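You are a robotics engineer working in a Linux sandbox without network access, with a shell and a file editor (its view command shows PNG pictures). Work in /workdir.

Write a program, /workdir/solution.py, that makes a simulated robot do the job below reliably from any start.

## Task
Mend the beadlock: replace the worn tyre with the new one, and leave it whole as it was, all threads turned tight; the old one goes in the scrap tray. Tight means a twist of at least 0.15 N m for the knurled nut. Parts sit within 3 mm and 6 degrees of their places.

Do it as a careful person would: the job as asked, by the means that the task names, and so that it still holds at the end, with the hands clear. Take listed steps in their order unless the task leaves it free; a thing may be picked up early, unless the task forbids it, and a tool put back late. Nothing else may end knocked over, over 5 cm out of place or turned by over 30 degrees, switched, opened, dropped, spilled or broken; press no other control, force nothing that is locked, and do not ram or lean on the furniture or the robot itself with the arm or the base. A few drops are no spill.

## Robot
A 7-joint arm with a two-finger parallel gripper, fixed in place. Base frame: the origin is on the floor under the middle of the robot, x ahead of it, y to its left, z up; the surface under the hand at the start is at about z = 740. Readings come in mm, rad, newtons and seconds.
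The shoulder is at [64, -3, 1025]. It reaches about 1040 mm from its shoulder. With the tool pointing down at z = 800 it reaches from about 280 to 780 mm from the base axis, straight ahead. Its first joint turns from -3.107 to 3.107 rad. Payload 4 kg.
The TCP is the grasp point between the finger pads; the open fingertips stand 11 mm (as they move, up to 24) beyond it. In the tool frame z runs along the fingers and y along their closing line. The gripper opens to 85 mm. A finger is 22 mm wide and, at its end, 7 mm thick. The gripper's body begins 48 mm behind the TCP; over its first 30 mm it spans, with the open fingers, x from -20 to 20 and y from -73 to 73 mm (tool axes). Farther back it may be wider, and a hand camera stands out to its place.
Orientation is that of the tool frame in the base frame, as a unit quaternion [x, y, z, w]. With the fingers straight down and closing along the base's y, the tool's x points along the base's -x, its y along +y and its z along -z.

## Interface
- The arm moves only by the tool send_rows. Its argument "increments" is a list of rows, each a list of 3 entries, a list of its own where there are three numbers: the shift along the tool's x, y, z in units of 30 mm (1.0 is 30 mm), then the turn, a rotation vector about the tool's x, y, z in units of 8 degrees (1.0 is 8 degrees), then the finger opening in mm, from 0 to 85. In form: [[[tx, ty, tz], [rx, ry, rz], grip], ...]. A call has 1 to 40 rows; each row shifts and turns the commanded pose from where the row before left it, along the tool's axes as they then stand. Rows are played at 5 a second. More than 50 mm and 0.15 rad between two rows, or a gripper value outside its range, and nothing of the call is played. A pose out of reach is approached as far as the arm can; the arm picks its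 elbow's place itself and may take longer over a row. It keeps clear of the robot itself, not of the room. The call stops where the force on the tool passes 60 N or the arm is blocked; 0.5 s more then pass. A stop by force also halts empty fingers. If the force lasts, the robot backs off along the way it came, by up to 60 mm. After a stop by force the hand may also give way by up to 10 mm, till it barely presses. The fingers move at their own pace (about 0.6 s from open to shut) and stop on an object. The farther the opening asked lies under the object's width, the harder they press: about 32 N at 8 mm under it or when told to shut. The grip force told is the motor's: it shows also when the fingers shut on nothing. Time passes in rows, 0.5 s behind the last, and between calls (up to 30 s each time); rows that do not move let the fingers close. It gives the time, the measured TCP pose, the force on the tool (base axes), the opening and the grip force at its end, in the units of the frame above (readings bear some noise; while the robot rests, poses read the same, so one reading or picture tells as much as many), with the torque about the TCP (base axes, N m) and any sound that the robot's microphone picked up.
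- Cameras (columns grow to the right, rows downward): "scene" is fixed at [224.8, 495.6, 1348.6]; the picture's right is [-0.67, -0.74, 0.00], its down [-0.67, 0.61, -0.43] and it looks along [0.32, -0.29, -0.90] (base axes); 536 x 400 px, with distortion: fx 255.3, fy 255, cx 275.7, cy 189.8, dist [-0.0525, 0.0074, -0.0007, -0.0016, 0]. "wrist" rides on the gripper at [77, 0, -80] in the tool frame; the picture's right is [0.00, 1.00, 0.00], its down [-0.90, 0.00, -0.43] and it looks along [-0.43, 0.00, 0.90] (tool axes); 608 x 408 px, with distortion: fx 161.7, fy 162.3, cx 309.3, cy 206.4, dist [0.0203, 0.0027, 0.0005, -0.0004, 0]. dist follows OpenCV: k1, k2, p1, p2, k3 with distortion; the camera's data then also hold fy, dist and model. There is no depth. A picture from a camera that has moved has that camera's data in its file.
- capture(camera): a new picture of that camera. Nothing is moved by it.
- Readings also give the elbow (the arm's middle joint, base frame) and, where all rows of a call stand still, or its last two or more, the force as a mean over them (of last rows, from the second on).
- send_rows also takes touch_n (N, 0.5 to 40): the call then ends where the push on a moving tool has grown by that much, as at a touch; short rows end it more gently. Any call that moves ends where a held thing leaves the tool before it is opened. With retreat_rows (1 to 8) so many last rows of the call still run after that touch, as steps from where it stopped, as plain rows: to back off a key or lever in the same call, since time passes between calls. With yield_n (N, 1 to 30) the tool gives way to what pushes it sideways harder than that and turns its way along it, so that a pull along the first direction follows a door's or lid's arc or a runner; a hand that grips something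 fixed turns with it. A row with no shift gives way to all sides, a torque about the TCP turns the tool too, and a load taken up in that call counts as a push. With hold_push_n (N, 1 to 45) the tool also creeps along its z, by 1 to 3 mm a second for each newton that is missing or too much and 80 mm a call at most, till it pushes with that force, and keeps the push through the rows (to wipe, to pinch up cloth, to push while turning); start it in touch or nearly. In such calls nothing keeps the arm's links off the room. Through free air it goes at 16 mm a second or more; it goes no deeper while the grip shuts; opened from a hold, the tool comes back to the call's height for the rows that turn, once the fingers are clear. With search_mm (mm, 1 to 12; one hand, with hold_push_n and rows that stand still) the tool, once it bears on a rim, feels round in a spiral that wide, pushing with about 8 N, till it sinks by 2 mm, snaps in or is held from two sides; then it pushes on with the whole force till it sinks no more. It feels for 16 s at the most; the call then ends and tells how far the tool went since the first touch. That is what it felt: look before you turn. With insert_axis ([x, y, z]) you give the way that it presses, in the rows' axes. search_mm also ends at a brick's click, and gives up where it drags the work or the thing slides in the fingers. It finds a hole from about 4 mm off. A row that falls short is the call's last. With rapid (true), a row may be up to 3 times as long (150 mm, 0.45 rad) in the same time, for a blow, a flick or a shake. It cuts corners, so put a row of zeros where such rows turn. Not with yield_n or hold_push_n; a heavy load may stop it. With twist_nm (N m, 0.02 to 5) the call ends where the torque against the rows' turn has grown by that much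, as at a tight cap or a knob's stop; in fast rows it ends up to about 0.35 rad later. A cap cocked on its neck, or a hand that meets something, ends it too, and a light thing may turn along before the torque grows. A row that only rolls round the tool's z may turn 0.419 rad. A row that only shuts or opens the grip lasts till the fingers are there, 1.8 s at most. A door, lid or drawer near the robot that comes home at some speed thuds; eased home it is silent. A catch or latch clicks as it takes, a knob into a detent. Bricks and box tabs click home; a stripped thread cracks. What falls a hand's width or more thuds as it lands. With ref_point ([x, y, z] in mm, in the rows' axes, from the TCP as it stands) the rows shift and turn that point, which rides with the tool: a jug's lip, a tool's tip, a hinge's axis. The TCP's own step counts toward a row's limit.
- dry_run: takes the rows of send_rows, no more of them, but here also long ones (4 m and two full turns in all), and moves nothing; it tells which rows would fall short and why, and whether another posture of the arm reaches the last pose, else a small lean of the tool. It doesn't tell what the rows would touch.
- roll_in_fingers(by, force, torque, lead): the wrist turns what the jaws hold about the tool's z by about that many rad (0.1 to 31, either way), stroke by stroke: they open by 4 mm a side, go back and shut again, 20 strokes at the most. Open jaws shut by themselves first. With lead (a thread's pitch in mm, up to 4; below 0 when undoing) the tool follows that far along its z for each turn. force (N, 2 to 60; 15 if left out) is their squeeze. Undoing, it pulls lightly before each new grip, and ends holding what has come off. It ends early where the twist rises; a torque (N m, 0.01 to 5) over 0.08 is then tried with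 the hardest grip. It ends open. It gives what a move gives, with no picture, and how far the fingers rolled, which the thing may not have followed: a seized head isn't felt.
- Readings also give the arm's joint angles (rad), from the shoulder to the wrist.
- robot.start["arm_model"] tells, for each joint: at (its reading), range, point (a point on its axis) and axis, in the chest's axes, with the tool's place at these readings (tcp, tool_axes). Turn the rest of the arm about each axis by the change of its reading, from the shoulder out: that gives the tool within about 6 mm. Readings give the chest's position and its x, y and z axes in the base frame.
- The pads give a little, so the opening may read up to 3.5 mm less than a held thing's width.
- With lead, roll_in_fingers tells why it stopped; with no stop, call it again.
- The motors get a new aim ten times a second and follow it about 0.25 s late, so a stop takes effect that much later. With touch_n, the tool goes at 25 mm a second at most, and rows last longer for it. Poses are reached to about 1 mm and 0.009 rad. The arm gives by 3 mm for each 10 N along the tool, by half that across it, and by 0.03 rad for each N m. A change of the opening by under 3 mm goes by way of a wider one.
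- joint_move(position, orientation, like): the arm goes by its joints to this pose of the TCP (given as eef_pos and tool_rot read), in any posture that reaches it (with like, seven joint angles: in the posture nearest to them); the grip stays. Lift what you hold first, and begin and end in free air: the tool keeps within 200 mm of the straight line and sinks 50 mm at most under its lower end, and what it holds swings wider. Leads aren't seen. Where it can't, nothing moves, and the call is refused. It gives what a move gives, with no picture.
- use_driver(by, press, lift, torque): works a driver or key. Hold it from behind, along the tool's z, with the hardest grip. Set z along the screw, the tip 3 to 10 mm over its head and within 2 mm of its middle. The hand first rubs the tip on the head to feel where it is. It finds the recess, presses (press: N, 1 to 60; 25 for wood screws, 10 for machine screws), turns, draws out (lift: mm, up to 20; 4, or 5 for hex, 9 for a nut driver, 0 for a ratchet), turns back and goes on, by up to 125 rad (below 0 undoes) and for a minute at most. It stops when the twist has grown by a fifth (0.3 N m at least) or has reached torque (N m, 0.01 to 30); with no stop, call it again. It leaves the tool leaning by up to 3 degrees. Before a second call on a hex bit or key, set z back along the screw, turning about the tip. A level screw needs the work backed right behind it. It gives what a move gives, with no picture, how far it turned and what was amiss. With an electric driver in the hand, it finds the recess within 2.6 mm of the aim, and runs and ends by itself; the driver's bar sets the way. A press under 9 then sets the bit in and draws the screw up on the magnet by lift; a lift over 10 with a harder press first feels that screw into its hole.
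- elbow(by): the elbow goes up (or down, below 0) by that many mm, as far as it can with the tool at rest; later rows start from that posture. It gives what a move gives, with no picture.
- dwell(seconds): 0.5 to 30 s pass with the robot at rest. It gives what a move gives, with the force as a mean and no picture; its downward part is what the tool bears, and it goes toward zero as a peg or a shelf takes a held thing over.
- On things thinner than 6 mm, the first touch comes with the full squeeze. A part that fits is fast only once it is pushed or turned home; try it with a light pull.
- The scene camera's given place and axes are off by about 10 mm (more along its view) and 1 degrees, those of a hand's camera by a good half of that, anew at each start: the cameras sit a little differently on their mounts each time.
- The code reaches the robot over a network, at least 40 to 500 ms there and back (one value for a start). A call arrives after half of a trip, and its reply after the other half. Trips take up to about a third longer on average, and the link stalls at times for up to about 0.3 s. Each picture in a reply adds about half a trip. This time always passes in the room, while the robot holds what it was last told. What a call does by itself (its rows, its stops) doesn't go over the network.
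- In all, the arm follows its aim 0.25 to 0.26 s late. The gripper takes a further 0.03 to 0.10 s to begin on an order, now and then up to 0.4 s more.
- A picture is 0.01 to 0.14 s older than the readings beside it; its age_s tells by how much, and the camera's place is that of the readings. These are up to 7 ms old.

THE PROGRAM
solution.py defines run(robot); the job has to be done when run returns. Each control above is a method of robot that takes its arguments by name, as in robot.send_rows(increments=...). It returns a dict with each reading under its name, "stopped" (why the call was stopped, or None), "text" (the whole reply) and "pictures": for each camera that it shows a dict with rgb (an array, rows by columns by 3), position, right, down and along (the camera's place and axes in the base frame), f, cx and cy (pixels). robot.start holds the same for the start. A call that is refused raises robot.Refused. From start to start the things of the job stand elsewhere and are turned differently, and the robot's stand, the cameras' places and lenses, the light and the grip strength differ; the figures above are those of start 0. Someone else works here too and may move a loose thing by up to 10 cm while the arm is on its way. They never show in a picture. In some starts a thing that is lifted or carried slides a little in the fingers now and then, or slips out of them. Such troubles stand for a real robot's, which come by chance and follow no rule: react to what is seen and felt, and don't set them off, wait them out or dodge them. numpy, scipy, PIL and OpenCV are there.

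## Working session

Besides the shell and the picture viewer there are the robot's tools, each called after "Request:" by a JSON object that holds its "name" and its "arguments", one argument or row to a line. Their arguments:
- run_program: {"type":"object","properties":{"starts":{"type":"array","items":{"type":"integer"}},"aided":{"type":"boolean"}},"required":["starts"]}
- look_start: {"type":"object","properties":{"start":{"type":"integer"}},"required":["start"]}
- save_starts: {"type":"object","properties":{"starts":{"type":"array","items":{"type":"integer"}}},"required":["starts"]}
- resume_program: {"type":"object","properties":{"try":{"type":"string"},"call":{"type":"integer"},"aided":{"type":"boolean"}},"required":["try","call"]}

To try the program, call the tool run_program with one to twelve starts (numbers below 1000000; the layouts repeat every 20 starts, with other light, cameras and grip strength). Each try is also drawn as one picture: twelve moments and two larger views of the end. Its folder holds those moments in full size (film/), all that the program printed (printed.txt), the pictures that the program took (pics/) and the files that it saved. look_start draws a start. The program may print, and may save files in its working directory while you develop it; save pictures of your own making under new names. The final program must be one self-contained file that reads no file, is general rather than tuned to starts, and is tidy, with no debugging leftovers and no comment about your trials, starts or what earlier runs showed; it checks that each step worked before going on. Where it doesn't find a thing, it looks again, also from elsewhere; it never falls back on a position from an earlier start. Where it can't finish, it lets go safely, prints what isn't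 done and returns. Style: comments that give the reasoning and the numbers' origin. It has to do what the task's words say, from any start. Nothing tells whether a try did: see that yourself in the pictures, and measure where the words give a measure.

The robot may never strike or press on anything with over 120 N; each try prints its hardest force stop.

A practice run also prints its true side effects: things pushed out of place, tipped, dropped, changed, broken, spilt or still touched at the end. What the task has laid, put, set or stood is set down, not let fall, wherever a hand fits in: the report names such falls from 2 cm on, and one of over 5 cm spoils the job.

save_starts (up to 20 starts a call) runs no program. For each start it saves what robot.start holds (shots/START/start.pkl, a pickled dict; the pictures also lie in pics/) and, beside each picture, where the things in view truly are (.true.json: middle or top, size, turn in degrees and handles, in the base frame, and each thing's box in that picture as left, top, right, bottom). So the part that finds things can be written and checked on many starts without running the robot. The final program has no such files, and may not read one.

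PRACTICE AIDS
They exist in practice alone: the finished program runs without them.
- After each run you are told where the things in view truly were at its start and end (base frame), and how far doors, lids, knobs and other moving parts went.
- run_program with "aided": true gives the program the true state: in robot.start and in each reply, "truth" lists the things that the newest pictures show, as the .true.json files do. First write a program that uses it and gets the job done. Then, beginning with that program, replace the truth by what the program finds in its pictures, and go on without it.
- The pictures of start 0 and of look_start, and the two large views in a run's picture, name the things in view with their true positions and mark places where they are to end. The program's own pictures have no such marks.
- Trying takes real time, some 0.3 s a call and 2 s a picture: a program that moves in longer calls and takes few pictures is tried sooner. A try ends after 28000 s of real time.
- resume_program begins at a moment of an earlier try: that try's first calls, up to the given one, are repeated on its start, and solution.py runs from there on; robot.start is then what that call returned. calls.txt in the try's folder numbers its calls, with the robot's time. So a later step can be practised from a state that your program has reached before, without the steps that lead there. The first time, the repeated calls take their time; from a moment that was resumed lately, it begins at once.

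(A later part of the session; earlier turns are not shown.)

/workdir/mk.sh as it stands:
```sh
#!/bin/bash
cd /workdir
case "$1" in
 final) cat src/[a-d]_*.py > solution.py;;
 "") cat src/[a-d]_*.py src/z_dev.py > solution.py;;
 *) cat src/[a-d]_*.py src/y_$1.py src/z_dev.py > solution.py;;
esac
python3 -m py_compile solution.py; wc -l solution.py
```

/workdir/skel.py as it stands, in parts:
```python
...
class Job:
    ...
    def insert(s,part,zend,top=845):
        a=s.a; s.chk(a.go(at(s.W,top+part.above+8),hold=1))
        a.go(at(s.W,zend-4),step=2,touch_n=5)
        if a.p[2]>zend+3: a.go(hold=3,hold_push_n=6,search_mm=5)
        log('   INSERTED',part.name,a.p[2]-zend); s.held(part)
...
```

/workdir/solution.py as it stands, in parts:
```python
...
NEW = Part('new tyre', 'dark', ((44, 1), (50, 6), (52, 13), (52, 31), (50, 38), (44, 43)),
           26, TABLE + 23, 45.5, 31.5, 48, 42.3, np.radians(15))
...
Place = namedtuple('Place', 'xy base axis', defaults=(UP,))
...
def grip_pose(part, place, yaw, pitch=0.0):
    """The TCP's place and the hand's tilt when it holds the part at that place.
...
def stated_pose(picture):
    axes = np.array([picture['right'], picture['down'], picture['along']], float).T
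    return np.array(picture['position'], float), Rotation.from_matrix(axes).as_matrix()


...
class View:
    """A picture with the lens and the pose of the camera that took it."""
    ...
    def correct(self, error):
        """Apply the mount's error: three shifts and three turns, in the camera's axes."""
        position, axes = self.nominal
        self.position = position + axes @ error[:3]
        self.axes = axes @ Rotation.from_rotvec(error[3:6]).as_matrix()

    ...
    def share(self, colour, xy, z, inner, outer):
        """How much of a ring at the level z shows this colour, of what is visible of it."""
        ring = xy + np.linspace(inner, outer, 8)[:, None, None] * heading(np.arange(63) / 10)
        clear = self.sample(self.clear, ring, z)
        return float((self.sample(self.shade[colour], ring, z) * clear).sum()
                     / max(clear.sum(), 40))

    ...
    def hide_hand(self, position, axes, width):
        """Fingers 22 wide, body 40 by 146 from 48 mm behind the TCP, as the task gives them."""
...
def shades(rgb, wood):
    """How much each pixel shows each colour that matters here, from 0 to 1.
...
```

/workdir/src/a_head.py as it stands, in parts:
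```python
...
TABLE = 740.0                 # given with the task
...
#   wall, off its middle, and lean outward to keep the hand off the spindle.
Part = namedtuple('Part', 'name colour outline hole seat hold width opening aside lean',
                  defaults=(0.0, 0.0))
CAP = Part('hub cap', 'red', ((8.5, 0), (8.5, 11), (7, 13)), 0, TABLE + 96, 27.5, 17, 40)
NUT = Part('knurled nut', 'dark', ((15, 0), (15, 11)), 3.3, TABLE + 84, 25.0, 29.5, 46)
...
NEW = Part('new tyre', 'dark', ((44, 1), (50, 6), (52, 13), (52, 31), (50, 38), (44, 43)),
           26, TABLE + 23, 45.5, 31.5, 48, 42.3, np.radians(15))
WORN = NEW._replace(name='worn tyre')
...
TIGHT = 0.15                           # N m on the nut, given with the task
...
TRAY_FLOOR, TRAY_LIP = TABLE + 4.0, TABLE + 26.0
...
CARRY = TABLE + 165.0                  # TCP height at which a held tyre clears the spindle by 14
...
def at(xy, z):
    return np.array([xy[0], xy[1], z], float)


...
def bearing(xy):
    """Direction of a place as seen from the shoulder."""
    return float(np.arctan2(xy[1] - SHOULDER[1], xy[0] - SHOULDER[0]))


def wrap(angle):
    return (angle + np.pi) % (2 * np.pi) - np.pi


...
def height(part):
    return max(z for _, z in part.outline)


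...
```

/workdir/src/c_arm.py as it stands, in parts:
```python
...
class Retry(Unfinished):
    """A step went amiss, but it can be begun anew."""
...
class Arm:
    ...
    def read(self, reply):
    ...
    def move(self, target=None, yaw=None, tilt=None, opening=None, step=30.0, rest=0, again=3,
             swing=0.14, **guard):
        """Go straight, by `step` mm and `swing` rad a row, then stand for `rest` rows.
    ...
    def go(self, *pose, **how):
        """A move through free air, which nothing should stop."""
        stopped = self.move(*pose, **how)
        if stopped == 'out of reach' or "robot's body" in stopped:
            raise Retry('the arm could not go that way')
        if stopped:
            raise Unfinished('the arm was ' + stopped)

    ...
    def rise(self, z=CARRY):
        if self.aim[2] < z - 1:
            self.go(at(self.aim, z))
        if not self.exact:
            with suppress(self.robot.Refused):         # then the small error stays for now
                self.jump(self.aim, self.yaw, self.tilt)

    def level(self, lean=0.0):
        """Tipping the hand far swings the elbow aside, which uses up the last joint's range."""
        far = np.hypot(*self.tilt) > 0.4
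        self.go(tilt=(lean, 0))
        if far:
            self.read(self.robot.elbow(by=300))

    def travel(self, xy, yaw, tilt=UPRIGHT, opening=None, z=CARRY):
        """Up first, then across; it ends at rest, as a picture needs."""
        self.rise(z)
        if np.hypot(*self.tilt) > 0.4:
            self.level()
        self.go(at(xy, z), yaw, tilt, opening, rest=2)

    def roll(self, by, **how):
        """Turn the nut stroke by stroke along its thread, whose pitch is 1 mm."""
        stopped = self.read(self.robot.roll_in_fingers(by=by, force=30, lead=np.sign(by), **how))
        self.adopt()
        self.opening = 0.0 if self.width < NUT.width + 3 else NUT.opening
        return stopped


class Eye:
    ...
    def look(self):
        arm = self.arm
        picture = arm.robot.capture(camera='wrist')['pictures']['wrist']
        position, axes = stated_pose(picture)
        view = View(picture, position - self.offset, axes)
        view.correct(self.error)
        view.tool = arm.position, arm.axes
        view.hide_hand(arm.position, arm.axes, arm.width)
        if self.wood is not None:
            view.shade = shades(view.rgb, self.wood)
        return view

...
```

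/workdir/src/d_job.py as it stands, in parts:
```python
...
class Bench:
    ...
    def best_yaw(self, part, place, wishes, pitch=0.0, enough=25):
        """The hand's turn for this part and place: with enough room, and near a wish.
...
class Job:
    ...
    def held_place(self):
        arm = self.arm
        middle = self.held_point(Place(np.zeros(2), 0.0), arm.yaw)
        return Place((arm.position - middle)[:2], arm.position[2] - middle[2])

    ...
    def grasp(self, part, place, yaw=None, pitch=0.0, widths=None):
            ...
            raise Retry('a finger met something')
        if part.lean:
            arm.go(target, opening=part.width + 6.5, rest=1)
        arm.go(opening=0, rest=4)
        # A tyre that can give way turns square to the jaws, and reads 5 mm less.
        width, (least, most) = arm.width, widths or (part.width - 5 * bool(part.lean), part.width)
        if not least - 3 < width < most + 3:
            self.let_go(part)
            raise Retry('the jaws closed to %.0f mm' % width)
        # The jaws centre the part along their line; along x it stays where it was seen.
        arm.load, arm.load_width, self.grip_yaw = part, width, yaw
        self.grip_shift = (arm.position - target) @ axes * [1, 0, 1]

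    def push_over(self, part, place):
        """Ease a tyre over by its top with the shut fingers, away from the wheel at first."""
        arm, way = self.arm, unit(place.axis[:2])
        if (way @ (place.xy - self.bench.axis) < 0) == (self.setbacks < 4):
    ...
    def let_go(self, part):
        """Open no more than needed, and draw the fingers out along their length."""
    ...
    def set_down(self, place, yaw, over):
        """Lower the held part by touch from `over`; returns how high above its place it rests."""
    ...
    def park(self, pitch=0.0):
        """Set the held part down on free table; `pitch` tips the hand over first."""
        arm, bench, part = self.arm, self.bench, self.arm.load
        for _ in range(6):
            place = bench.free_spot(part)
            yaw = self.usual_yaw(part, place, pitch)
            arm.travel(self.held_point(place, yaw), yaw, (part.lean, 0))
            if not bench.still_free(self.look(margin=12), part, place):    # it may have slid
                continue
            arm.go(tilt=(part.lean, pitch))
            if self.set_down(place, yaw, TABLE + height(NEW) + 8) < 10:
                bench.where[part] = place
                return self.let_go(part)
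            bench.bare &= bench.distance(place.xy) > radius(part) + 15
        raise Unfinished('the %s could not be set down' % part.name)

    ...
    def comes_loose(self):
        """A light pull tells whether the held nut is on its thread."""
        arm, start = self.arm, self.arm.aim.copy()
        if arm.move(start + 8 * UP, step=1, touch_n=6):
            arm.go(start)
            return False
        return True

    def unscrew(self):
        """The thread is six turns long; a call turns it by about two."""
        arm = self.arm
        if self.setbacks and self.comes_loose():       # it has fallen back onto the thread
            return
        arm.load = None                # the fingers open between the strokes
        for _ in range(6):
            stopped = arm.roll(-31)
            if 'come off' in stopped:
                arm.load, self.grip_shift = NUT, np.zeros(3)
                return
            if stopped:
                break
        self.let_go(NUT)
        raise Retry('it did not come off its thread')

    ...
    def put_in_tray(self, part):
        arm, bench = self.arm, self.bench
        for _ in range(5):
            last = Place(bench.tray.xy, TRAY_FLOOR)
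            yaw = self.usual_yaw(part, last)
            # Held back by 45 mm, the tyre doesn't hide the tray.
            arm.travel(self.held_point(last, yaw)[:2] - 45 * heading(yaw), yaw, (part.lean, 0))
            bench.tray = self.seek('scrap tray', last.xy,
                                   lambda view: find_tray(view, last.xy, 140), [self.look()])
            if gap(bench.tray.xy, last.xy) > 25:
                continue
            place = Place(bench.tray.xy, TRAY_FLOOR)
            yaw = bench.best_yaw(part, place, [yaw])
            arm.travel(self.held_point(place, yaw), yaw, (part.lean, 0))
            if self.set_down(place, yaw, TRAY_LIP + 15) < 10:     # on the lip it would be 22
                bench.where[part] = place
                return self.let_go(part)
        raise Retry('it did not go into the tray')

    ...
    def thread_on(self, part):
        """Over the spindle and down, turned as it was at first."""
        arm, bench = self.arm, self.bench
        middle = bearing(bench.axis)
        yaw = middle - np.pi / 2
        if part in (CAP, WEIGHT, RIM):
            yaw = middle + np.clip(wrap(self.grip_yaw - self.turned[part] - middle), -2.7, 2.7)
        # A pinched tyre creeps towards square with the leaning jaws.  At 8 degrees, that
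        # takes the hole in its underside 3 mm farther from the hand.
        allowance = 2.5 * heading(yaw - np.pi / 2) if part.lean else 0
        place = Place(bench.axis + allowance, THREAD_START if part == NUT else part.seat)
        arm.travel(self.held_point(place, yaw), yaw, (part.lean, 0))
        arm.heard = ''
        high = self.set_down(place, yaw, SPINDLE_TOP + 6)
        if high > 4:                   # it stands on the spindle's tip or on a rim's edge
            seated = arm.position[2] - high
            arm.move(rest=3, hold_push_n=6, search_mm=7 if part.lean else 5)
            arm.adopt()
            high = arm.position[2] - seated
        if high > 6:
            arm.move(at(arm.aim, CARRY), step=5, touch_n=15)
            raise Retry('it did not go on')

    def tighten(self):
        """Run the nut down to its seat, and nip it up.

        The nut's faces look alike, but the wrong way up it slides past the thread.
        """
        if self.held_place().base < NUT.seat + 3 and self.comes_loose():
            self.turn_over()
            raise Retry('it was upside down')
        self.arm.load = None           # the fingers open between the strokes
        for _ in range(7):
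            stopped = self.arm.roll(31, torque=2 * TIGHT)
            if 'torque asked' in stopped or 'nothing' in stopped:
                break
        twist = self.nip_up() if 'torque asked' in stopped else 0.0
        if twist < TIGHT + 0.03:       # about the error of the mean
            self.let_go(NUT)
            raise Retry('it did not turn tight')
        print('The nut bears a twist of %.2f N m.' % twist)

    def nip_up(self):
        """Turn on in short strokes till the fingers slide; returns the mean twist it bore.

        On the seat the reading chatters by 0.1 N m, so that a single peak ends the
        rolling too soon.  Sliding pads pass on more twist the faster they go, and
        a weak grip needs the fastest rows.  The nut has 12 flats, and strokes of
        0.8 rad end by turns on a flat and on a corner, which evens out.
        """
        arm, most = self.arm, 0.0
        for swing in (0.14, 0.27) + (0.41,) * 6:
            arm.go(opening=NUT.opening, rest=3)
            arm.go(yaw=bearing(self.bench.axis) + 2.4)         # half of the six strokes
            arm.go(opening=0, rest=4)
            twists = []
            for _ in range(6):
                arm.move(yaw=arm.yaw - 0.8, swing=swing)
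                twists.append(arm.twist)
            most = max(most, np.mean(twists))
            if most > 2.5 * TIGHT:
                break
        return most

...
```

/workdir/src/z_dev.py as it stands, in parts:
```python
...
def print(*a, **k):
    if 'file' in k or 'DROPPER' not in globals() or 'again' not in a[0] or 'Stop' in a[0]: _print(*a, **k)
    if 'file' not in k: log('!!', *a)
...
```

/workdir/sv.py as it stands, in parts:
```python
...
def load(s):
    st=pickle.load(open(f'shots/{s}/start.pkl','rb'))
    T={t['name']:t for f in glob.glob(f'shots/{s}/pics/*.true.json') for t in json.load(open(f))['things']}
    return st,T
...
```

```bash
cd /workdir && cat > /tmp/t_share.py <<'EOF'
import sys, glob, pickle, json
sys.path.insert(0, '/workdir')
from solution import *
from PIL import Image
def held(p, R, part):
    (xx, xy), (yx, yy) = R[:2, :2]; yaw = np.arctan2(yx + xy, xx - yy)
    mid = grip_pose(part, Place(np.zeros(2), 0.0), yaw)[0]
    return Place((p - mid)[:2], p[2] - mid[2]), yaw
res = {'new tyre': [], 'worn tyre': []}
for f in sorted(glob.glob('runs/0[2-4]*/p*.pkl')):
    try: d = pickle.load(open(f, 'rb'))
    except Exception: continue
    if d.get('load') in res and d.get('wood') is not None:
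        pos, ax = stated_pose(d); v = View(d, pos - d['offset'], ax); v.correct(d['error'])
        v.hide_hand(d['p'], d['R'], d['w']); v.shade = shades(v.rgb, d['wood'])
        h, yaw = held(d['p'], d['R'], NEW)
        res[d['load']].append((round(v.share('dark', h.xy, h.base + 35, 32, 46), 2), f))
for k, r in res.items():
    r.sort(); print(k, len(r), r[:5], np.median([x[0] for x in r]))
d = json.load(open('runs/068_start120/pics/149_wrist.json')); d['rgb'] = np.array(Image.open('runs/068_start120/pics/149_wrist.png').convert('RGB'))
pos, ax = stated_pose(d); v = View(d, pos, ax)
right, down, along = (np.array(d[k]) for k in ('right', 'down', 'along'))
R = np.c_[-0.9 * down - 0.43 * along, right, -0.43 * down + 0.9 * along]; p = np.array([184.9, 422.0, 787.2])
v.hide_hand(p, R, 31.5)
wood = np.median(v.rgb[20:80, 350:420].reshape(-1, 3), 0); print(wood)
v.shade = shades(v.rgb, wood); h, yaw = held(p, R, NEW); print(h, v.share('dark', h.xy, h.base + 35, 32, 46))
EOF
python3 /tmp/t_share.py
```

```text
new tyre 16 [(1.0, 'runs/026_start2/p128.pkl'), (1.0, 'runs/026_start7/p128.pkl'), (1.0, 'runs/026_start8/p128.pkl'), (1.0, 'runs/027_start0/p128.pkl'), (1.0, 'runs/027_start1/p137.pkl')] 1.0
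worn tyre 76 [(0.91, 'runs/032_start4/p254.pkl'), (0.91, 'runs/040_start23/p108.pkl'), (0.93, 'runs/029_start0/p184.pkl'), (0.93, 'runs/032_start0/p384.pkl'), (0.93, 'runs/035_start8/p161.pkl')] 0.97
[164. 120. 105.]
Place(xy=array([196.6044881 , 462.64843119]), base=np.float64(741.7), axis=array([0., 0., 1.])) 0.3423461318016052
```

View /workdir/runs/068_start120/pics/149_wrist.png

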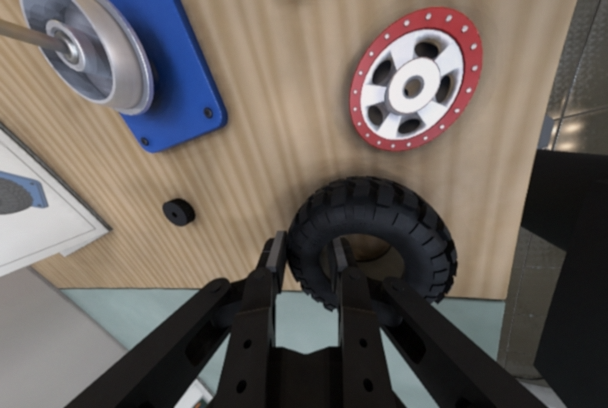

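```bash
cd /workdir && python3 - <<'EOF'
def sub(p, a, b):
    s=open(p).read(); assert s.count(a)==1, (p, a, s.count(a)); open(p,'w').write(s.replace(a,b))
A,C,D='src/a_head.py','src/c_arm.py','src/d_job.py'
sub(A,"""Part = namedtuple('Part', 'name colour outline hole seat hold width opening aside lean',
                  defaults=(0.0, 0.0))""","""# slide: how far it can sink in the fingers and still hang there; the pads cover
#   10 mm of the small parts and 21 of a tyre.
Part = namedtuple('Part', 'name colour outline hole seat hold width opening aside lean slide',
                  defaults=(0.0, 0.0, 10.0))""")
sub(A,"31.5, 48, 42.3, np.radians(15))","31.5, 48, 42.3, np.radians(15), 18.0)")
sub(C,'''        """Up first, then across; it ends at rest, as a picture needs."""
        self.rise(z)
''','''        """Up first, then across; it ends at rest, as a picture needs."""
        if self.load and self.load.lean:               # over the spindle even if it has slid
            z += 8
        self.rise(z)
''')
sub(D,"""            raise Retry('the jaws closed to %.0f mm' % width)
""","""            raise Retry('the jaws closed to %.0f mm' % width)
        # A tyre that has just been moved may be caught by its other wall.  Where its
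        # side should be, 0.9 is dark if all is well, and about 0.3 if not.
        if part.lean and place.axis[2] == 1 and self.look().share(
                'dark', place.xy, place.base + 35, 32, 46) < 0.65:
            self.let_go(part)
            raise Retry('it is no longer where it was seen')
""")
sub(D,"if self.set_down(place, yaw, TABLE + height(NEW) + 8) < 10:","if self.set_down(place, yaw, TABLE + height(NEW) + 8) < part.slide:")
sub(D,"if self.set_down(place, yaw, TRAY_LIP + 15) < 10:     # on the lip it would be 22","if self.set_down(place, yaw, TRAY_LIP + 20) < part.slide:      # 22 on the lip")
sub(D,"""        if high > 6:
            arm.move(at(arm.aim, CARRY), step=5, touch_n=15)""","""        # A tyre that has only slid would take the inner rim up with it, so it stays for a look.
        if high > (part.slide if part.lean else 6):
            arm.move(at(arm.aim, CARRY), step=5, touch_n=15)""")
EOF
./mk.sh final; awk 'length>100' solution.py; ./mk.sh
```

```text
1530 solution.py
1615 solution.py
```

Request:
{"name": "run_program", "arguments": {
  "starts": [113,120,121],
  "aided": true
}}

```text
start 113: the program ran to its end; ended at 907 s after 291 calls; force stops 0; side effects: none; picture: runs/069_start113/film.png
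truly, at the start (base frame, mm): inner rim middle [330.0, 467.0, 772.0], turned 0.0 degrees; new tyre middle [179.0, 423.0, 762.0], turned -78.0 degrees; outer rim middle [330.0, 467.0, 806.0], turned 0.0 degrees; knurled nut middle [330.0, 467.0, 830.0], turned 0.0 degrees; hub cap middle [330.0, 467.0, 842.0], turned 0.0 degrees; worn tyre middle [330.0, 467.0, 785.0], turned 0.0 degrees; scrap tray top [518.0, 454.0, 744.0], turned -39.0 degrees; red fuse middle [-179.0, 559.0, 756.0], turned 0.0 degrees; narrow terminal plug middle [-183.0, 615.0, 758.0], turned 0.0 degrees; relay middle [-187.0, 669.0, 761.0], turned 0.0 degrees; fuse holder middle [-217.0, 617.0, 747.0], turned 0.0 degrees; wide terminal plug middle [-243.0, 615.0, 758.0], turned 0.0 degrees
truly, at the end (base frame, mm): inner rim middle [330.0, 467.0, 772.0], turned 0.0 degrees; new tyre middle [330.0, 467.0, 785.0], turned -93.0 degrees; outer rim middle [330.0, 466.0, 806.0], turned 6.0 degrees; knurled nut middle [330.0, 467.0, 829.0], turned 44.0 degrees; hub cap middle [330.0, 467.0, 842.0], turned -3.0 degrees; worn tyre middle [512.0, 445.0, 766.0], turned -12.0 degrees; scrap tray top [513.0, 447.0, 744.0], turned -40.0 degrees; scrap tray middle [513.0, 447.0, 753.0], turned -40.0 degrees; leaflet middle [436.0, 814.0, 873.0], turned 0.0 degrees; green jerry can middle [694.0, 517.0, 764.0], turned -7.0 degrees; thumb nut middle [707.0, 447.0, 748.0], turned 0.0 degrees
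The nut bears a twist of 0.28 N m.
The new tyre is on, the wheel is whole and tight, the worn tyre is in the tray.

start 120: the program ran to its end; ended at 860 s after 254 calls; force stops 0; side effects: none; picture: runs/069_start120/film.png
truly, at the start (base frame, mm): new tyre middle [197.0, 461.0, 762.0], turned 83.0 degrees; outer rim middle [330.0, 517.0, 806.0], turned 0.0 degrees; knurled nut middle [330.0, 517.0, 830.0], turned 0.0 degrees; hub cap middle [330.0, 517.0, 842.0], turned 0.0 degrees; worn tyre middle [330.0, 517.0, 785.0], turned 0.0 degrees; scrap tray top [503.0, 573.0, 744.0], turned 35.0 degrees
truly, at the end (base frame, mm): inner rim middle [330.0, 517.0, 772.0], turned 0.0 degrees; new tyre middle [330.0, 517.0, 785.0], turned 72.0 degrees; outer rim middle [330.0, 517.0, 806.0], turned 1.0 degrees; knurled nut middle [330.0, 517.0, 829.0], turned 36.0 degrees; hub cap middle [330.0, 517.0, 842.0], turned -1.0 degrees; worn tyre middle [504.0, 572.0, 766.0], turned 10.0 degrees; scrap tray top [503.0, 574.0, 744.0], turned 35.0 degrees; scrap tray middle [503.0, 574.0, 753.0], turned 35.0 degrees; leaflet middle [407.0, 851.0, 873.0], turned 10.0 degrees; green jerry can middle [694.0, 567.0, 764.0], turned -7.0 degrees; sand ladder middle [720.0, 433.0, 752.0], turned 0.0 degrees
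The nut bears a twist of 0.40 N m.
The new tyre is on, the wheel is whole and tight, the worn tyre is in the tray.

start 121: the program ran to its end; ended at 965 s after 320 calls; force stops 0; side effects: none; picture: runs/069_start121/film.png
truly, at the start (base frame, mm): inner rim middle [417.0, -430.0, 772.0], turned -90.0 degrees; new tyre middle [455.0, -267.0, 762.0], turned 5.0 degrees; outer rim middle [417.0, -430.0, 806.0], turned -90.0 degrees; knurled nut middle [417.0, -430.0, 830.0], turned -90.0 degrees; hub cap middle [417.0, -430.0, 842.0], turned -90.0 degrees; worn tyre middle [417.0, -430.0, 785.0], turned -90.0 degrees; scrap tray top [474.0, -613.0, 744.0], turned -55.0 degrees
truly, at the end (base frame, mm): inner rim middle [417.0, -430.0, 772.0], turned -89.0 degrees; new tyre middle [417.0, -429.0, 785.0], turned -11.0 degrees; outer rim middle [417.0, -430.0, 806.0], turned -91.0 degrees; knurled nut middle [417.0, -430.0, 829.0], turned -149.0 degrees; hub cap middle [417.0, -430.0, 842.0], turned -87.0 degrees; worn tyre middle [475.0, -616.0, 766.0], turned -57.0 degrees; scrap tray top [474.0, -613.0, 744.0], turned -55.0 degrees; scrap tray middle [474.0, -613.0, 753.0], turned -55.0 degrees; leaflet middle [705.0, -442.0, 873.0], turned -92.0 degrees; green jerry can middle [467.0, -794.0, 764.0], turned -97.0 degrees; thumb nut middle [397.0, -807.0, 748.0], turned -90.0 degrees
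knurled nut: it did not turn tight; trying again
The nut bears a twist of 0.23 N m.
The new tyre is on, the wheel is whole and tight, the worn tyre is in the tray.
```

```bash
cd /workdir && ./mk.sh final; awk '/put_on knurled/{f=1} f' runs/069_start121/log.txt | cut -c1-170 | grep -v "send 2r g0  ->" | head -90; echo ------; awk '/>> scrap/{f=1} /put_on new/{f=0} f' runs/069_start113/log.txt | cut -c1-210 | tail -32
```

```text
1530 solution.py
>> put_on knurled nut
     best_yaw knurled nut (297.1,-430.0;740.0) 0.00 = -2.64 
180 t486 send 6r g60  -> 298.6 -430.4 905.2 y-2.64 F -0.4 -0.1 0.0 w60.1 j3 0.7 j7 -1.2 
181 PIC inn[417,-430,772] y-89 t0 new[417,-429,785] y-11 t0 rim[417,-430,806] y-91 t0 wgt[418,-430,820] y-111 t0 nut[297,-430,745] y74 t0 cap[321,-502,746] y-102 t0 worn[
     find_part knurled nut [ 297.1 -430. ] 160 = (297.1,-430.7;740.0) 
     best_yaw knurled nut (297.1,-430.7;740.0) 0.00 = -2.64 
182 t487 send 3r g60  -> 298.8 -430.3 905.1 y-2.64 F 0.1 -0.0 -0.0 w60.1 j3 0.7 j7 -1.2 
183 t489 send 5r g46  -> 297.9 -431.2 809.4 y-2.64 F 0.4 0.0 0.3 w45.7 j3 0.6 j7 -1.1 
184 t491 send 9r g46 touch_n=7 -> 298.2 -431.2 764.2 y-2.64 F 0.0 1.9 0.2 w45.7 j3 0.6 j7 -1.1 
185 t493 send 4r g0  -> 298.4 -431.2 764.6 y-2.64 F 0.1 0.2 0.1 w28.8 j3 0.6 j7 -1.1 
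186 t495 send 6r g0 touch_n=15 -> 297.7 -431.0 790.7 y-2.64 F -0.5 0.4 -0.2 w28.8 j3 0.6 j7 -1.1 
187 t496 send 4r g0  -> 297.9 -431.9 904.6 y-2.64 F 0.1 -0.6 0.2 w28.8 j3 0.7 j7 -1.2 
188 t498 send 7r g0  -> 418.9 -429.9 905.2 y-2.45 F 0.2 -0.3 -0.3 w28.8 j3 0.6 j7 -1.3 
189 t499 send 3r g0  -> 418.4 -429.2 875.6 y-2.45 F 0.5 0.0 0.3 w28.8 j3 0.6 j7 -1.2 
190 t502 send 15r g0 touch_n=5.0 -> 417.7 -429.4 854.7 y-2.45 F -1.8 1.9 -3.9 w28.8 j3 0.6 j7 -1.2 stopped in row 12: TOUCH
     set_down (417.1,-430.0;830.5) -2.45 851.00 = -0.40 
191 t564 roll {'by': 31, 'force': 30, 'lead': np.int64(1), 'torque': 0.3} -> 417.3 -429.7 859.0 y2.08 F 0.1 0.1 -0.1 w44.3 j3 1.0 j7 -2.8 fingers rolled: 14.312 / strokes
192 t624 roll {'by': 31, 'force': 30, 'lead': np.int64(1), 'torque': 0.3} -> 417.1 -429.7 858.1 y2.08 F 0.1 -0.1 -0.1 w44.3 j3 1.0 j7 -2.8 fingers rolled: 12.566 / stroke
193 t655 roll {'by': 31, 'force': 30, 'lead': np.int64(1), 'torque': 0.3} -> 418.5 -431.8 861.9 y-1.06 F 0.7 -0.8 0.7 w5.8 j3 0.2 j7 -0.1 fingers rolled: 3.142 / strokes:
194 t657 send 3r g46  -> 418.5 -431.8 861.9 y-1.06 F 0.1 -0.1 0.2 w46.2 j3 0.2 j7 -0.1 
195 t658 send 3r g46  -> 420.2 -430.5 907.1 y-1.06 F -0.1 -0.2 0.0 w46.2 j3 0.2 j7 -0.1 
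196 t659 join  -> 419.1 -431.1 906.7 y-1.06 F -0.2 -0.9 -0.6 w46.2 j3 0.2 j7 -0.1 
!! knurled nut: it did not turn tight; trying again
>> put_on knurled nut
197 t660 send 1r g46  -> 419.2 -431.2 925.4 y-1.06 F 0.0 -0.1 0.1 w46.2 j3 0.2 j7 -0.1 
198 t664 send 18r g85  -> 402.9 -428.4 925.0 y3.05 F 0.1 0.0 -0.1 w85.2 j3 0.7 j7 -2.0 
199 t665 send 2r g85  -> 402.8 -428.4 924.9 y3.05 F 0.2 0.1 -0.1 w85.2 j3 0.7 j7 -2.0 
200 PIC inn[417,-430,772] y-89 t0 new[417,-429,785] y-11 t0 rim[417,-430,806] y-91 t0 nut[417,-430,831] y165 t0 cap[321,-502,746] y-102 t0 worn[475,-616,766] y-57 t0 tray
201 t669 send 14r g85  -> 415.6 -445.2 924.6 y-1.66 F 0.1 0.1 -0.2 w85.2 j3 0.4 j7 -0.6 
202 PIC inn[417,-430,772] y-89 t0 new[417,-429,785] y-11 t0 rim[417,-430,806] y-91 t0 nut[417,-430,831] y165 t0 cap[321,-502,746] y-102 t0 worn[475,-616,766] y-57 t0 tray
203 t672 send 14r g85  -> 431.9 -431.7 925.0 y-0.09 F 0.1 -0.1 0.2 w85.2  
204 PIC inn[417,-430,772] y-89 t0 new[417,-429,785] y-11 t0 rim[417,-430,806] y-91 t0 wgt[418,-430,820] y-111 t0 nut[417,-430,831] y165 t0 cap[321,-502,746] y-102 t0 worn
205 t676 send 14r g85  -> 419.0 -414.8 925.5 y1.47 F -0.2 0.1 -0.1 w85.2 j3 -0.4 j7 2.1 
206 PIC inn[417,-430,772] y-89 t0 new[417,-429,785] y-11 t0 rim[417,-430,806] y-91 t0 wgt[418,-430,820] y-111 t0 nut[417,-430,831] y165 t0 cap[321,-502,746] y-102 t0 worn
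     find_fallen knurled nut = (417.2,-430.0;825.1 tilt 2 az -127) 0.42 (6.7s)
207 t684 send 6r g85  -> 426.5 -417.9 925.1 y0.92 F -0.1 0.1 0.2 w85.2 j3 -0.3 j7 1.7 
208 t685 send 4r g85  -> 425.7 -418.3 871.0 y0.92 F 0.0 -0.3 -0.4 w85.2 j3 -0.2 j7 1.6 
209 PIC inn[417,-430,772] y-89 t0 new[417,-429,785] y-11 t0 rim[417,-430,806] y-91 t0 wgt[418,-430,820] y-111 t0 nut[417,-430,831] y165 t0 cap[321,-502,746] y-102 t0 worn
210 t689 send 14r g85  -> 429.9 -439.5 872.1 y-0.65 F 0.1 -0.3 -0.0 w85.2 j3 0.2 j7 0.3 
211 PIC inn[417,-430,772] y-89 t0 new[417,-429,785] y-11 t0 rim[417,-430,806] y-91 t0 wgt[418,-430,820] y-111 t0 nut[417,-430,831] y165 t0 cap[321,-502,746] y-102 t0 worn
212 t692 send 14r g85  -> 408.6 -441.6 871.3 y-2.23 F -0.1 0.1 -0.2 w85.2 j3 0.5 j7 -1.0 
213 PIC inn[417,-430,772] y-89 t0 new[417,-429,785] y-11 t0 rim[417,-430,806] y-91 t0 wgt[418,-430,820] y-111 t0 nut[417,-430,831] y165 t0 cap[321,-502,746] y-102 t0 worn
214 t696 send 13r g85  -> 404.6 -421.2 871.6 y2.55 F -0.4 0.2 0.4 w85.2 j3 0.9 j7 -2.3 
215 PIC inn[417,-430,772] y-89 t0 new[417,-429,785] y-11 t0 rim[417,-430,806] y-91 t0 wgt[418,-430,820] y-111 t0 nut[417,-430,831] y165 t0 cap[321,-502,746] y-102 t0 worn
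     find_fallen knurled nut = (417.1,-429.6;826.1 tilt 4 az -174) 0.44 (6.5s)
     examine knurled nut = (417.1,-430.0;826.1) (13.5s)
     best_yaw knurled nut (417.1,-430.0;824.0) 0.00 = -2.45 
216 t703 send 2r g85  -> 405.0 -421.3 905.3 y2.55 F -0.6 -0.4 0.4 w85.2 j3 0.9 j7 -2.4 
217 t706 send 12r g60  -> 417.4 -429.7 905.1 y-2.45 F 0.0 0.1 0.0 w60.4 j3 0.6 j7 -1.3 
218 t707 send 1r g46  -> 417.8 -430.2 894.0 y-2.45 F -0.2 -0.4 -0.5 w46.4 j3 0.6 j7 -1.2 
219 t710 send 9r g46 touch_n=7 -> 417.6 -430.2 849.0 y-2.45 F 0.4 0.1 -0.2 w46.4 j3 0.6 j7 -1.2 
220 t711 send 4r g0  -> 417.3 -429.8 848.9 y-2.45 F -1.2 1.6 0.5 w30.0 j3 0.6 j7 -1.2 
221 t712 send 8r g0 touch_n=6 -> 417.2 -429.7 848.9 y-2.45 F -1.0 1.6 0.4 w30.0 j3 0.6 j7 -1.2 stopped in row 4: TOUCH
222 t713 send 1r g0  -> 417.2 -429.7 848.9 y-2.45 F -0.6 1.6 -0.2 w30.0 j3 0.6 j7 -1.2 
223 t780 roll {'by': 31, 'force': 30, 'lead': np.int64(1), 'torque': 0.3} -> 417.1 -430.1 847.6 y-1.47 F 0.2 0.1 -0.1 w45.2 j3 0.3 j7 -0.4 fingers rolled: 11.397 / stroke
224 t781 send 3r g46  -> 417.1 -430.1 847.6 y-1.47 F -0.1 0.0 0.3 w45.2 j3 0.3 j7 -0.4 
225 t786 send 22r g46  -> 416.6 -430.0 847.4 y1.52 F -0.1 0.6 -0.4 w45.2 j3 -0.4 j7 2.1 
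226 t788 send 4r g0  -> 417.0 -430.0 847.4 y1.52 F -0.1 0.2 0.4 w29.5 j3 -0.4 j7 2.1 
227 t790 send 6r g0  -> 417.4 -429.8 847.2 y0.73 F 1.0 -0.5 0.8 w29.9 j3 -0.2 j7 1.5 
228 t792 send 6r g0  -> 416.9 -430.0 847.2 y-0.07 F 0.0 0.4 -0.3 w29.0  
229 t794 send 6r g0  -> 416.9 -429.9 847.2 y-0.87 F -0.5 0.4 -0.1 w29.9 j3 0.2 j7 0.1 
230 t795 send 6r g0  -> 417.0 -430.6 847.3 y-1.68 F -0.5 0.6 0.9 w28.9 j3 0.4 j7 -0.6 
231 t797 send 6r g0  -> 417.1 -430.1 847.5 y-2.47 F -0.3 -0.1 -0.3 w29.8 j3 0.6 j7 -1.2 
232 t799 send 6r g0  -> 416.3 -429.7 848.0 y3.01 F -1.8 0.7 0.0 w28.8 j3 0.8 j7 -1.9 
233 t800 send 3r g46  -> 416.9 -430.7 847.5 y3.00 F -0.1 0.1 0.0 w46.4 j3 0.8 j7 -1.9 
234 t808 send 35r g46  -> 416.8 -430.6 847.6 y1.53 F 0.8 0.3 -0.2 w46.4 j3 -0.4 j7 2.1 
235 t809 send 4r g0  -> 417.2 -430.2 847.8 y1.53 F -0.4 -0.0 0.2 w29.4 j3 -0.4 j7 2.1 
236 t811 send 3r g0  -> 417.4 -429.6 847.3 y0.73 F 0.6 0.0 0.5 w29.9  
237 t812 send 3r g0  -> 417.4 -430.0 848.1 y-0.08 F -0.4 -0.6 0.0 w29.0 j3 0.7 j7 1.2 
238 t813 send 3r g0  -> 417.6 -430.3 848.4 y-0.87 F -0.2 -0.5 2.1 w30.1 j3 1.0 j7 0.6 
239 t815 send 3r g0  -> 417.2 -429.4 848.2 y-1.68 F -1.1 1.0 -0.3 w29.3 j3 1.3 j7 -0.1 
240 t816 send 3r g0  -> 418.1 -429.3 848.5 y-2.47 F 1.7 0.2 2.7 w29.8 j3 1.4 j7 -0.8 
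241 t817 send 3r g0  -> 416.7 -429.9 848.1 y3.01 F -1.7 -0.2 1.2 w29.3 j3 1.5 j7 -1.6 
242 t819 send 3r g46  -> 416.6 -429.9 848.2 y3.01 F -0.1 0.1 0.1 w46.3 j3 1.5 j7 -1.6 
243 t827 send 35r g46  -> 417.0 -429.7 847.7 y1.53 F 0.0 0.1 0.0 w46.3 j3 0.8 j7 2.9 
244 t828 send 4r g0  -> 417.1 -429.6 847.6 y1.53 F 0.1 0.1 0.3 w29.7 j3 0.8 j7 2.9 
251 t838 send 3r g46  -> 417.0 -430.0 847.0 y3.01 F 0.0 0.2 -0.1 w46.4 j3 1.7 j7 -1.6 
252 t846 send 35r g46  -> 417.3 -430.4 847.3 y1.53 F 0.1 -0.4 0.1 w46.4 j3 1.0 j7 3.0 
253 t847 send 4r g0  -> 417.3 -430.4 847.3 y1.53 F 0.3 -0.2 0.3 w29.7 j3 1.0 j7 3.0 
260 t857 send 3r g46  -> 416.7 -429.7 847.2 y3.01 F 0.1 0.2 0.3 w46.3 j3 1.7 j7 -1.6 
261 t865 send 35r g46  -> 416.6 -430.1 847.9 y1.53 F -0.5 1.1 -0.8 w46.3 j3 1.1 j7 3.0 
262 t866 send 4r g0  -> 417.1 -429.7 848.2 y1.52 F -0.1 0.4 2.0 w29.5 j3 1.1 j7 3.0 
269 t876 send 3r g46  -> 417.5 -430.0 847.8 y3.01 F 0.0 -0.1 0.1 w46.2 j3 1.7 j7 -1.6 
270 t883 send 35r g46  -> 417.0 -430.1 847.4 y1.53 F -0.1 0.1 0.2 w46.2 j3 1.1 j7 3.0 
271 t885 send 4r g0  -> 417.1 -430.1 847.6 y1.53 F -0.5 0.3 0.2 w29.6 j3 1.1 j7 3.0 
278 t895 send 3r g46  -> 417.1 -430.0 848.0 y3.01 F -0.1 0.1 0.2 w46.4 j3 1.8 j7 -1.6 
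279 t902 send 35r g46  -> 417.2 -430.0 848.0 y1.53 F -0.9 0.9 -0.4 w46.4 j3 1.2 j7 3.1 
280 t904 send 4r g0  -> 417.3 -429.9 847.9 y1.53 F -0.2 0.1 0.0 w29.8 j3 1.2 j7 3.1 
287 t914 send 3r g46  -> 417.4 -430.1 848.4 y3.01 F -0.3 0.2 -0.2 w46.5 j3 1.8 j7 -1.6 
288 t921 send 35r g46  -> 417.5 -430.2 848.0 y1.53 F 0.7 -0.2 0.2 w46.5 j3 1.1 j7 3.0 
------
102 t365 send 7r g0  -> 305.2 431.7 830.7 y-0.52 F 0.1 -0.2 -0.8 w31.0  
103 t367 send 7r g0  -> 314.0 426.8 829.9 y-0.52 F 0.2 -0.2 -0.7 w31.0  
104 t368 send 2r g0  -> 309.2 429.9 830.7 y-0.51 F -0.3 -0.1 -0.1 w31.0  
105 t371 send 13r g0 touch_n=15 -> 309.1 429.7 894.6 y-0.51 F 0.4 0.4 -0.4 w31.0  
106 t372 send 1r g0  -> 309.2 429.5 905.1 y-0.52 F 0.0 0.5 -0.7 w31.0  
     best_yaw worn tyre (515.1,454.0;744.0) 0.00 = -0.71 
107 t373 send 1r g0  -> 310.0 429.8 913.3 y-0.52 F -0.3 -0.3 -0.9 w31.0  
108 t375 send 7r g0  -> 452.8 451.2 913.5 y-0.71 F 0.7 0.3 -0.6 w31.0 j3 0.2 j7 -1.4 
109 PIC inn[331,467,772] y1 t0 new[179,423,762] y-78 t0 rim[418,575,751] y29 t0 nut[331,587,745] y-105 t0 cap[330,346,746] y-23 t0 worn[481,484,891] y-12 t3 tray[518,454,753] y-39 t0
     find_tray [515.1 454. ] 140 = (517.6,451.5;2.4) 
     best_yaw worn tyre (517.6,451.5;744.0) = -0.71 
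110 t378 send 4r g0  -> 490.2 419.4 912.6 y-0.71 F 0.2 -0.1 -0.5 w31.0 j3 0.2 j7 -1.3 
111 t379 send 6r g0  -> 490.0 420.3 832.3 y-0.70 F 0.8 -0.2 -1.3 w31.0  
112 t381 send 6r g0 touch_n=5 -> 489.8 419.6 801.7 y-0.71 F 0.3 -0.1 -1.0 w31.0  
113 t384 send 10r g0 touch_n=5.0 -> 490.0 419.5 790.0 y-0.71 F -1.0 -0.6 0.3 w31.0  stopped in row 10: TOUCH
     set_down (517.6,451.5;744.0) -0.71 786.00 = 0.26 
114 t385 send 2r g40  -> 490.2 419.5 790.0 y-0.71 F 0.1 0.2 -0.1 w40.0  
115 t387 send 1r g48  -> 488.6 418.3 789.4 y-0.70 F 0.4 0.6 1.2 w48.0  
116 t388 send 3r g48  -> 480.6 408.9 832.0 y-0.70 F 0.1 -0.7 -0.8 w48.0  
117 t389 send 3r g48  -> 480.9 408.4 905.4 y-0.70 F 0.8 0.1 0.3 w48.0 j3 0.2 j7 -1.3 
118 t390 join  -> 481.0 408.6 904.9 y-0.71 F 0.2 -0.8 0.9 w48.0 j3 0.2 j7 -1.3 
     best_yaw worn tyre (517.6,451.5;744.0) 0.00 = -1.61 
119 t393 send 9r g48  -> 443.8 454.2 905.5 y-1.61 F -0.2 -0.0 -0.1 w48.0 j3 0.6 j7 -2.4 
120 PIC inn[331,467,772] y1 t0 new[179,423,762] y-78 t0 rim[418,575,751] y29 t0 wgt[226,527,743] y14 t0 nut[331,587,745] y-105 t0 cap[330,346,746] y-23 t0 worn[512,445,766] y-12 t0 tray[513,447,753] y-40 t0
     find_part worn tyre [517.6 451.5] 160 = (512.4,444.4;744.0) 
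     best_yaw worn tyre (512.4,444.4;744.0) 0.00 = -0.72 
121 t396 send 9r g48  -> 464.4 388.8 905.3 y-0.71 F 0.0 -0.5 0.3 w48.0 j3 0.2 j7 -1.3 
122 PIC inn[331,467,772] y1 t0 new[179,423,762] y-78 t0 rim[418,575,751] y29 t0 wgt[226,527,743] y14 t0 nut[331,587,745] y-105 t0 cap[330,346,746] y-23 t0 worn[512,445,766] y-12 t0 tray[513,447,753] y-40 t0
     find_part worn tyre [512.4 444.4] 160 = (512.2,444.7;744.0) 
123 t399 send 9r g60  -> 286.6 491.3 904.9 y-0.52 F -0.3 -0.2 0.3 w59.9 j3 0.2 j7 -1.6 
124 PIC inn[331,467,772] y1 t0 new[179,423,762] y-78 t0 rim[418,575,751] y29 t0 wgt[226,527,743] y14 t0 nut[331,587,745] y-105 t0 cap[330,346,746] y-23 t0 worn[512,445,766] y-12 t0 tray[513,447,753] y-40 t0
     blue share 0.00
```

```bash
cd /workdir && tail -42 runs/069_start121/log.txt | cut -c1-150 | grep -v PIC | tail -30; python3 - <<'EOF'
def sub(p, a, b):
    s=open(p).read(); assert s.count(a)==1, (p, a, s.count(a)); open(p,'w').write(s.replace(a,b))
A,C,D='src/a_head.py','src/c_arm.py','src/d_job.py'
sub(D,"""            yaw = bench.best_yaw(part, place, [yaw])
""","""            # The outer finger has most room to open in the nearest corner.
            corner = yaw + wrap(4 * (bench.tray.angle + np.pi / 4 - yaw)) / 4
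            yaw = bench.best_yaw(part, place, [corner])
""")
sub(D,"""        self.arm.load = None           # the fingers open between the strokes
        for _ in range(7):
            stopped = self.arm.roll(31, torque=2 * TIGHT)
            if 'torque asked' in stopped or 'nothing' in stopped:
                break
""","""        arm.load = None                # the fingers open between the strokes
        for _ in range(7):
            stopped = arm.roll(31, torque=2 * TIGHT)
            if 'torque asked' in stopped or 'nothing' in stopped:
                break
            # The hand may creep up the nut.  Lower does no harm, as the weight is narrower.
            arm.go(at(arm.aim, NUT.seat + NUT.hold), opening=NUT.opening, step=5)
""")
sub(D,"""        if self.held_place().base < NUT.seat + 3 and self.comes_loose():
""","""        arm = self.arm
        if self.held_place().base < NUT.seat + 3 and self.comes_loose():
""")
sub(D,"""        for swing in (0.14, 0.27) + (0.41,) * 6:
            arm.go(opening=NUT.opening, rest=3)
            arm.go(yaw=bearing(self.bench.axis) + 2.4)         # half of the six strokes
""","""        for swing in (0.14, 0.27) + (0.41,) * 6:               # a row may roll by 0.419
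            arm.go(at(arm.aim, NUT.seat + NUT.hold), bearing(self.bench.axis) + 3 * 0.8,
                   opening=NUT.opening)
""")
sub(D,"""            most = max(most, np.mean(twists))
""","""            most = max(most, np.mean(twists))
            arm.go(opening=NUT.opening, rest=3)
            arm.raise_elbow()          # fast rows swing it aside
""")
sub(C,"""        if far:
            self.read(self.robot.elbow(by=300))
""","""        if far:
            self.raise_elbow()

    def raise_elbow(self):
        with suppress(self.robot.Refused):             # it is up already
            self.read(self.robot.elbow(by=300))
""")
EOF
./mk.sh final; awk 'length>100' solution.py; grep -n "def tighten" -A48 solution.py; ./mk.sh
```

```text
298 t935 send 1r g46  -> 416.8 -430.1 904.8 y3.01 F 0.3 0.1 -0.3 w45.5 j3 1.7 j7 -1.6 
299 t936 join  -> 417.3 -430.4 905.0 y3.00 F 0.2 0.5 0.0 w45.5 j3 1.6 j7 -1.7 
     best_yaw knurled nut (417.1,-430.0;824.0) 0.00 = -2.45 
300 t938 send 8r g60  -> 417.7 -430.4 904.9 y-2.45 F -0.0 -0.2 -0.1 w61.0 j3 1.5 j7 -0.8 
     level_on_spindle knurled nut [ 417.1 -430. ] = 823.61 
>> put_on hub cap
     best_yaw hub cap (321.1,-502.0;740.0) 0.00 = -2.67 
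302 t940 send 6r g60  -> 321.5 -501.3 904.8 y-2.66 F -0.4 -0.4 -0.2 w61.0 j3 1.5 j7 -0.9 
     find_part hub cap [ 321.1 -502. ] 160 = (321.6,-502.5;740.0) 
     best_yaw hub cap (321.6,-502.5;740.0) 0.00 = -2.67 
304 t942 send 3r g60  -> 321.8 -502.2 904.9 y-2.66 F -0.2 0.1 -0.4 w61.0 j3 1.5 j7 -0.9 
305 t943 send 5r g40  -> 322.0 -502.3 812.3 y-2.66 F -0.1 0.4 1.0 w40.7 j3 1.4 j7 -0.8 
306 t946 send 9r g40 touch_n=7 -> 322.1 -502.6 767.9 y-2.66 F 0.1 0.9 -0.4 w40.7 j3 1.4 j7 -0.8 
307 t948 send 4r g0  -> 322.1 -502.6 767.9 y-2.66 F -0.2 0.1 -0.2 w16.9 j3 1.4 j7 -0.8 
308 t949 send 6r g0 touch_n=15 -> 321.9 -502.9 793.9 y-2.66 F -0.8 0.2 -0.5 w16.9 j3 1.4 j7 -0.8 
309 t951 send 4r g0  -> 320.4 -502.9 905.9 y-2.66 F 0.1 0.7 -0.4 w16.9 j3 1.5 j7 -0.9 
310 t953 send 7r g0  -> 417.6 -429.6 905.4 y-2.45 F 0.2 0.0 -0.0 w16.9 j3 1.5 j7 -0.9 
311 t954 send 3r g0  -> 417.6 -429.7 879.7 y-2.45 F -1.5 -0.2 -0.2 w16.9 j3 1.5 j7 -0.8 
312 t957 send 12r g0 touch_n=5.0 -> 417.3 -429.7 864.5 y-2.45 F -0.2 -0.5 0.6 w16.9 j3 1.5 j7 -0.8 stopped in row 11: TOUCH
     set_down (417.1,-430.0;836.0) -2.45 851.00 = 0.60 
313 t959 send 8r g0 touch_n=14 -> 417.5 -429.4 861.8 y-2.45 F -0.4 -0.4 -2.1 w16.9 j3 1.5 j7 -0.8 heard: snap / stopped in row 7: TOUCH
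314 t959 send 1r g0  -> 417.5 -429.4 861.8 y-2.45 F 0.1 -0.2 -2.6 w16.9 j3 1.5 j7 -0.8 
315 t961 send 3r g40  -> 417.4 -429.3 862.8 y-2.45 F -0.1 -0.1 -0.5 w40.0 j3 1.5 j7 -0.8 
316 t962 send 3r g40  -> 417.1 -429.2 907.8 y-2.45 F 0.3 0.1 -0.8 w40.0 j3 1.5 j7 -0.9 
317 t963 join  -> 417.3 -429.3 907.1 y-2.45 F 0.7 1.0 -0.4 w40.0 j3 1.4 j7 -0.9 
     best_yaw hub cap (417.1,-430.0;836.0) 0.00 = -2.45 
318 t964 send 3r g60  -> 417.2 -429.6 904.9 y-2.45 F 0.4 0.4 -0.1 w60.4 j3 1.4 j7 -0.9 
     level_on_spindle hub cap [ 417.1 -430. ] = 837.46 
320 t965 send 2r g85  -> 417.2 -429.7 960.8 y-2.45 F -0.2 -0.5 0.7 w84.7 j3 1.5 j7 -0.9 
!! The new tyre is on, the wheel is whole and tight, the worn tyre is in the tray.
1541 solution.py
1454:    def tighten(self):
1455-        """Run the nut down to its seat, and nip it up.
1456-
1457-        The nut's faces look alike, but the wrong way up it slides past the thread.
1458-        """
1459-        arm = self.arm
1460-        if self.held_place().base < NUT.seat + 3 and self.comes_loose():
1461-            self.turn_over()
1462-            raise Retry('it was upside down')
1463-        arm.load = None                # the fingers open between the strokes
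1464-        for _ in range(7):
1465-            stopped = arm.roll(31, torque=2 * TIGHT)
1466-            if 'torque asked' in stopped or 'nothing' in stopped:
1467-                break
1468-            # The hand may creep up the nut.  Lower does no harm, as the weight is narrower.
1469-            arm.go(at(arm.aim, NUT.seat + NUT.hold), opening=NUT.opening, step=5)
1470-        twist = self.nip_up() if 'torque asked' in stopped else 0.0
1471-        if twist < TIGHT + 0.03:       # about the error of the mean
1472-            self.let_go(NUT)
1473-            raise Retry('it did not turn tight')
1474-        print('The nut bears a twist of %.2f N m.' % twist)
1475-
1476-    def nip_up(self):
1477-        """Turn on in short strokes till the fingers slide; returns the mean twist it bore.
1478-
1479-        On the seat the reading chatters by 0.1 N m, so that a single peak ends the
1480-        rolling too soon.  Sliding pads pass on more twist the faster they go, and
1481-        a weak grip needs the fastest rows.  The nut has 12 flats, and strokes of
1482-        0.8 rad end by turns on a flat and on a corner, which evens out.
1483-        """
1484-        arm, most = self.arm, 0.0
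1485-        for swing in (0.14, 0.27) + (0.41,) * 6:               # a row may roll by 0.419
1486-            arm.go(at(arm.aim, NUT.seat + NUT.hold), bearing(self.bench.axis) + 3 * 0.8,
1487-                   opening=NUT.opening)
1488-            arm.go(opening=0, rest=4)
1489-            twists = []
1490-            for _ in range(6):
1491-                arm.move(yaw=arm.yaw - 0.8, swing=swing)
1492-                twists.append(arm.twist)
1493-            most = max(most, np.mean(twists))
1494-            arm.go(opening=NUT.opening, rest=3)
1495-            arm.raise_elbow()          # fast rows swing it aside
1496-            if most > 2.5 * TIGHT:
1497-                break
1498-        return most
1499-
1500-    def snap_on(self):
1501-        """The cap snaps home at about 10 N.  Only a snap under the push shows it is right down."""
1502-        arm = self.arm
1626 solution.py
```

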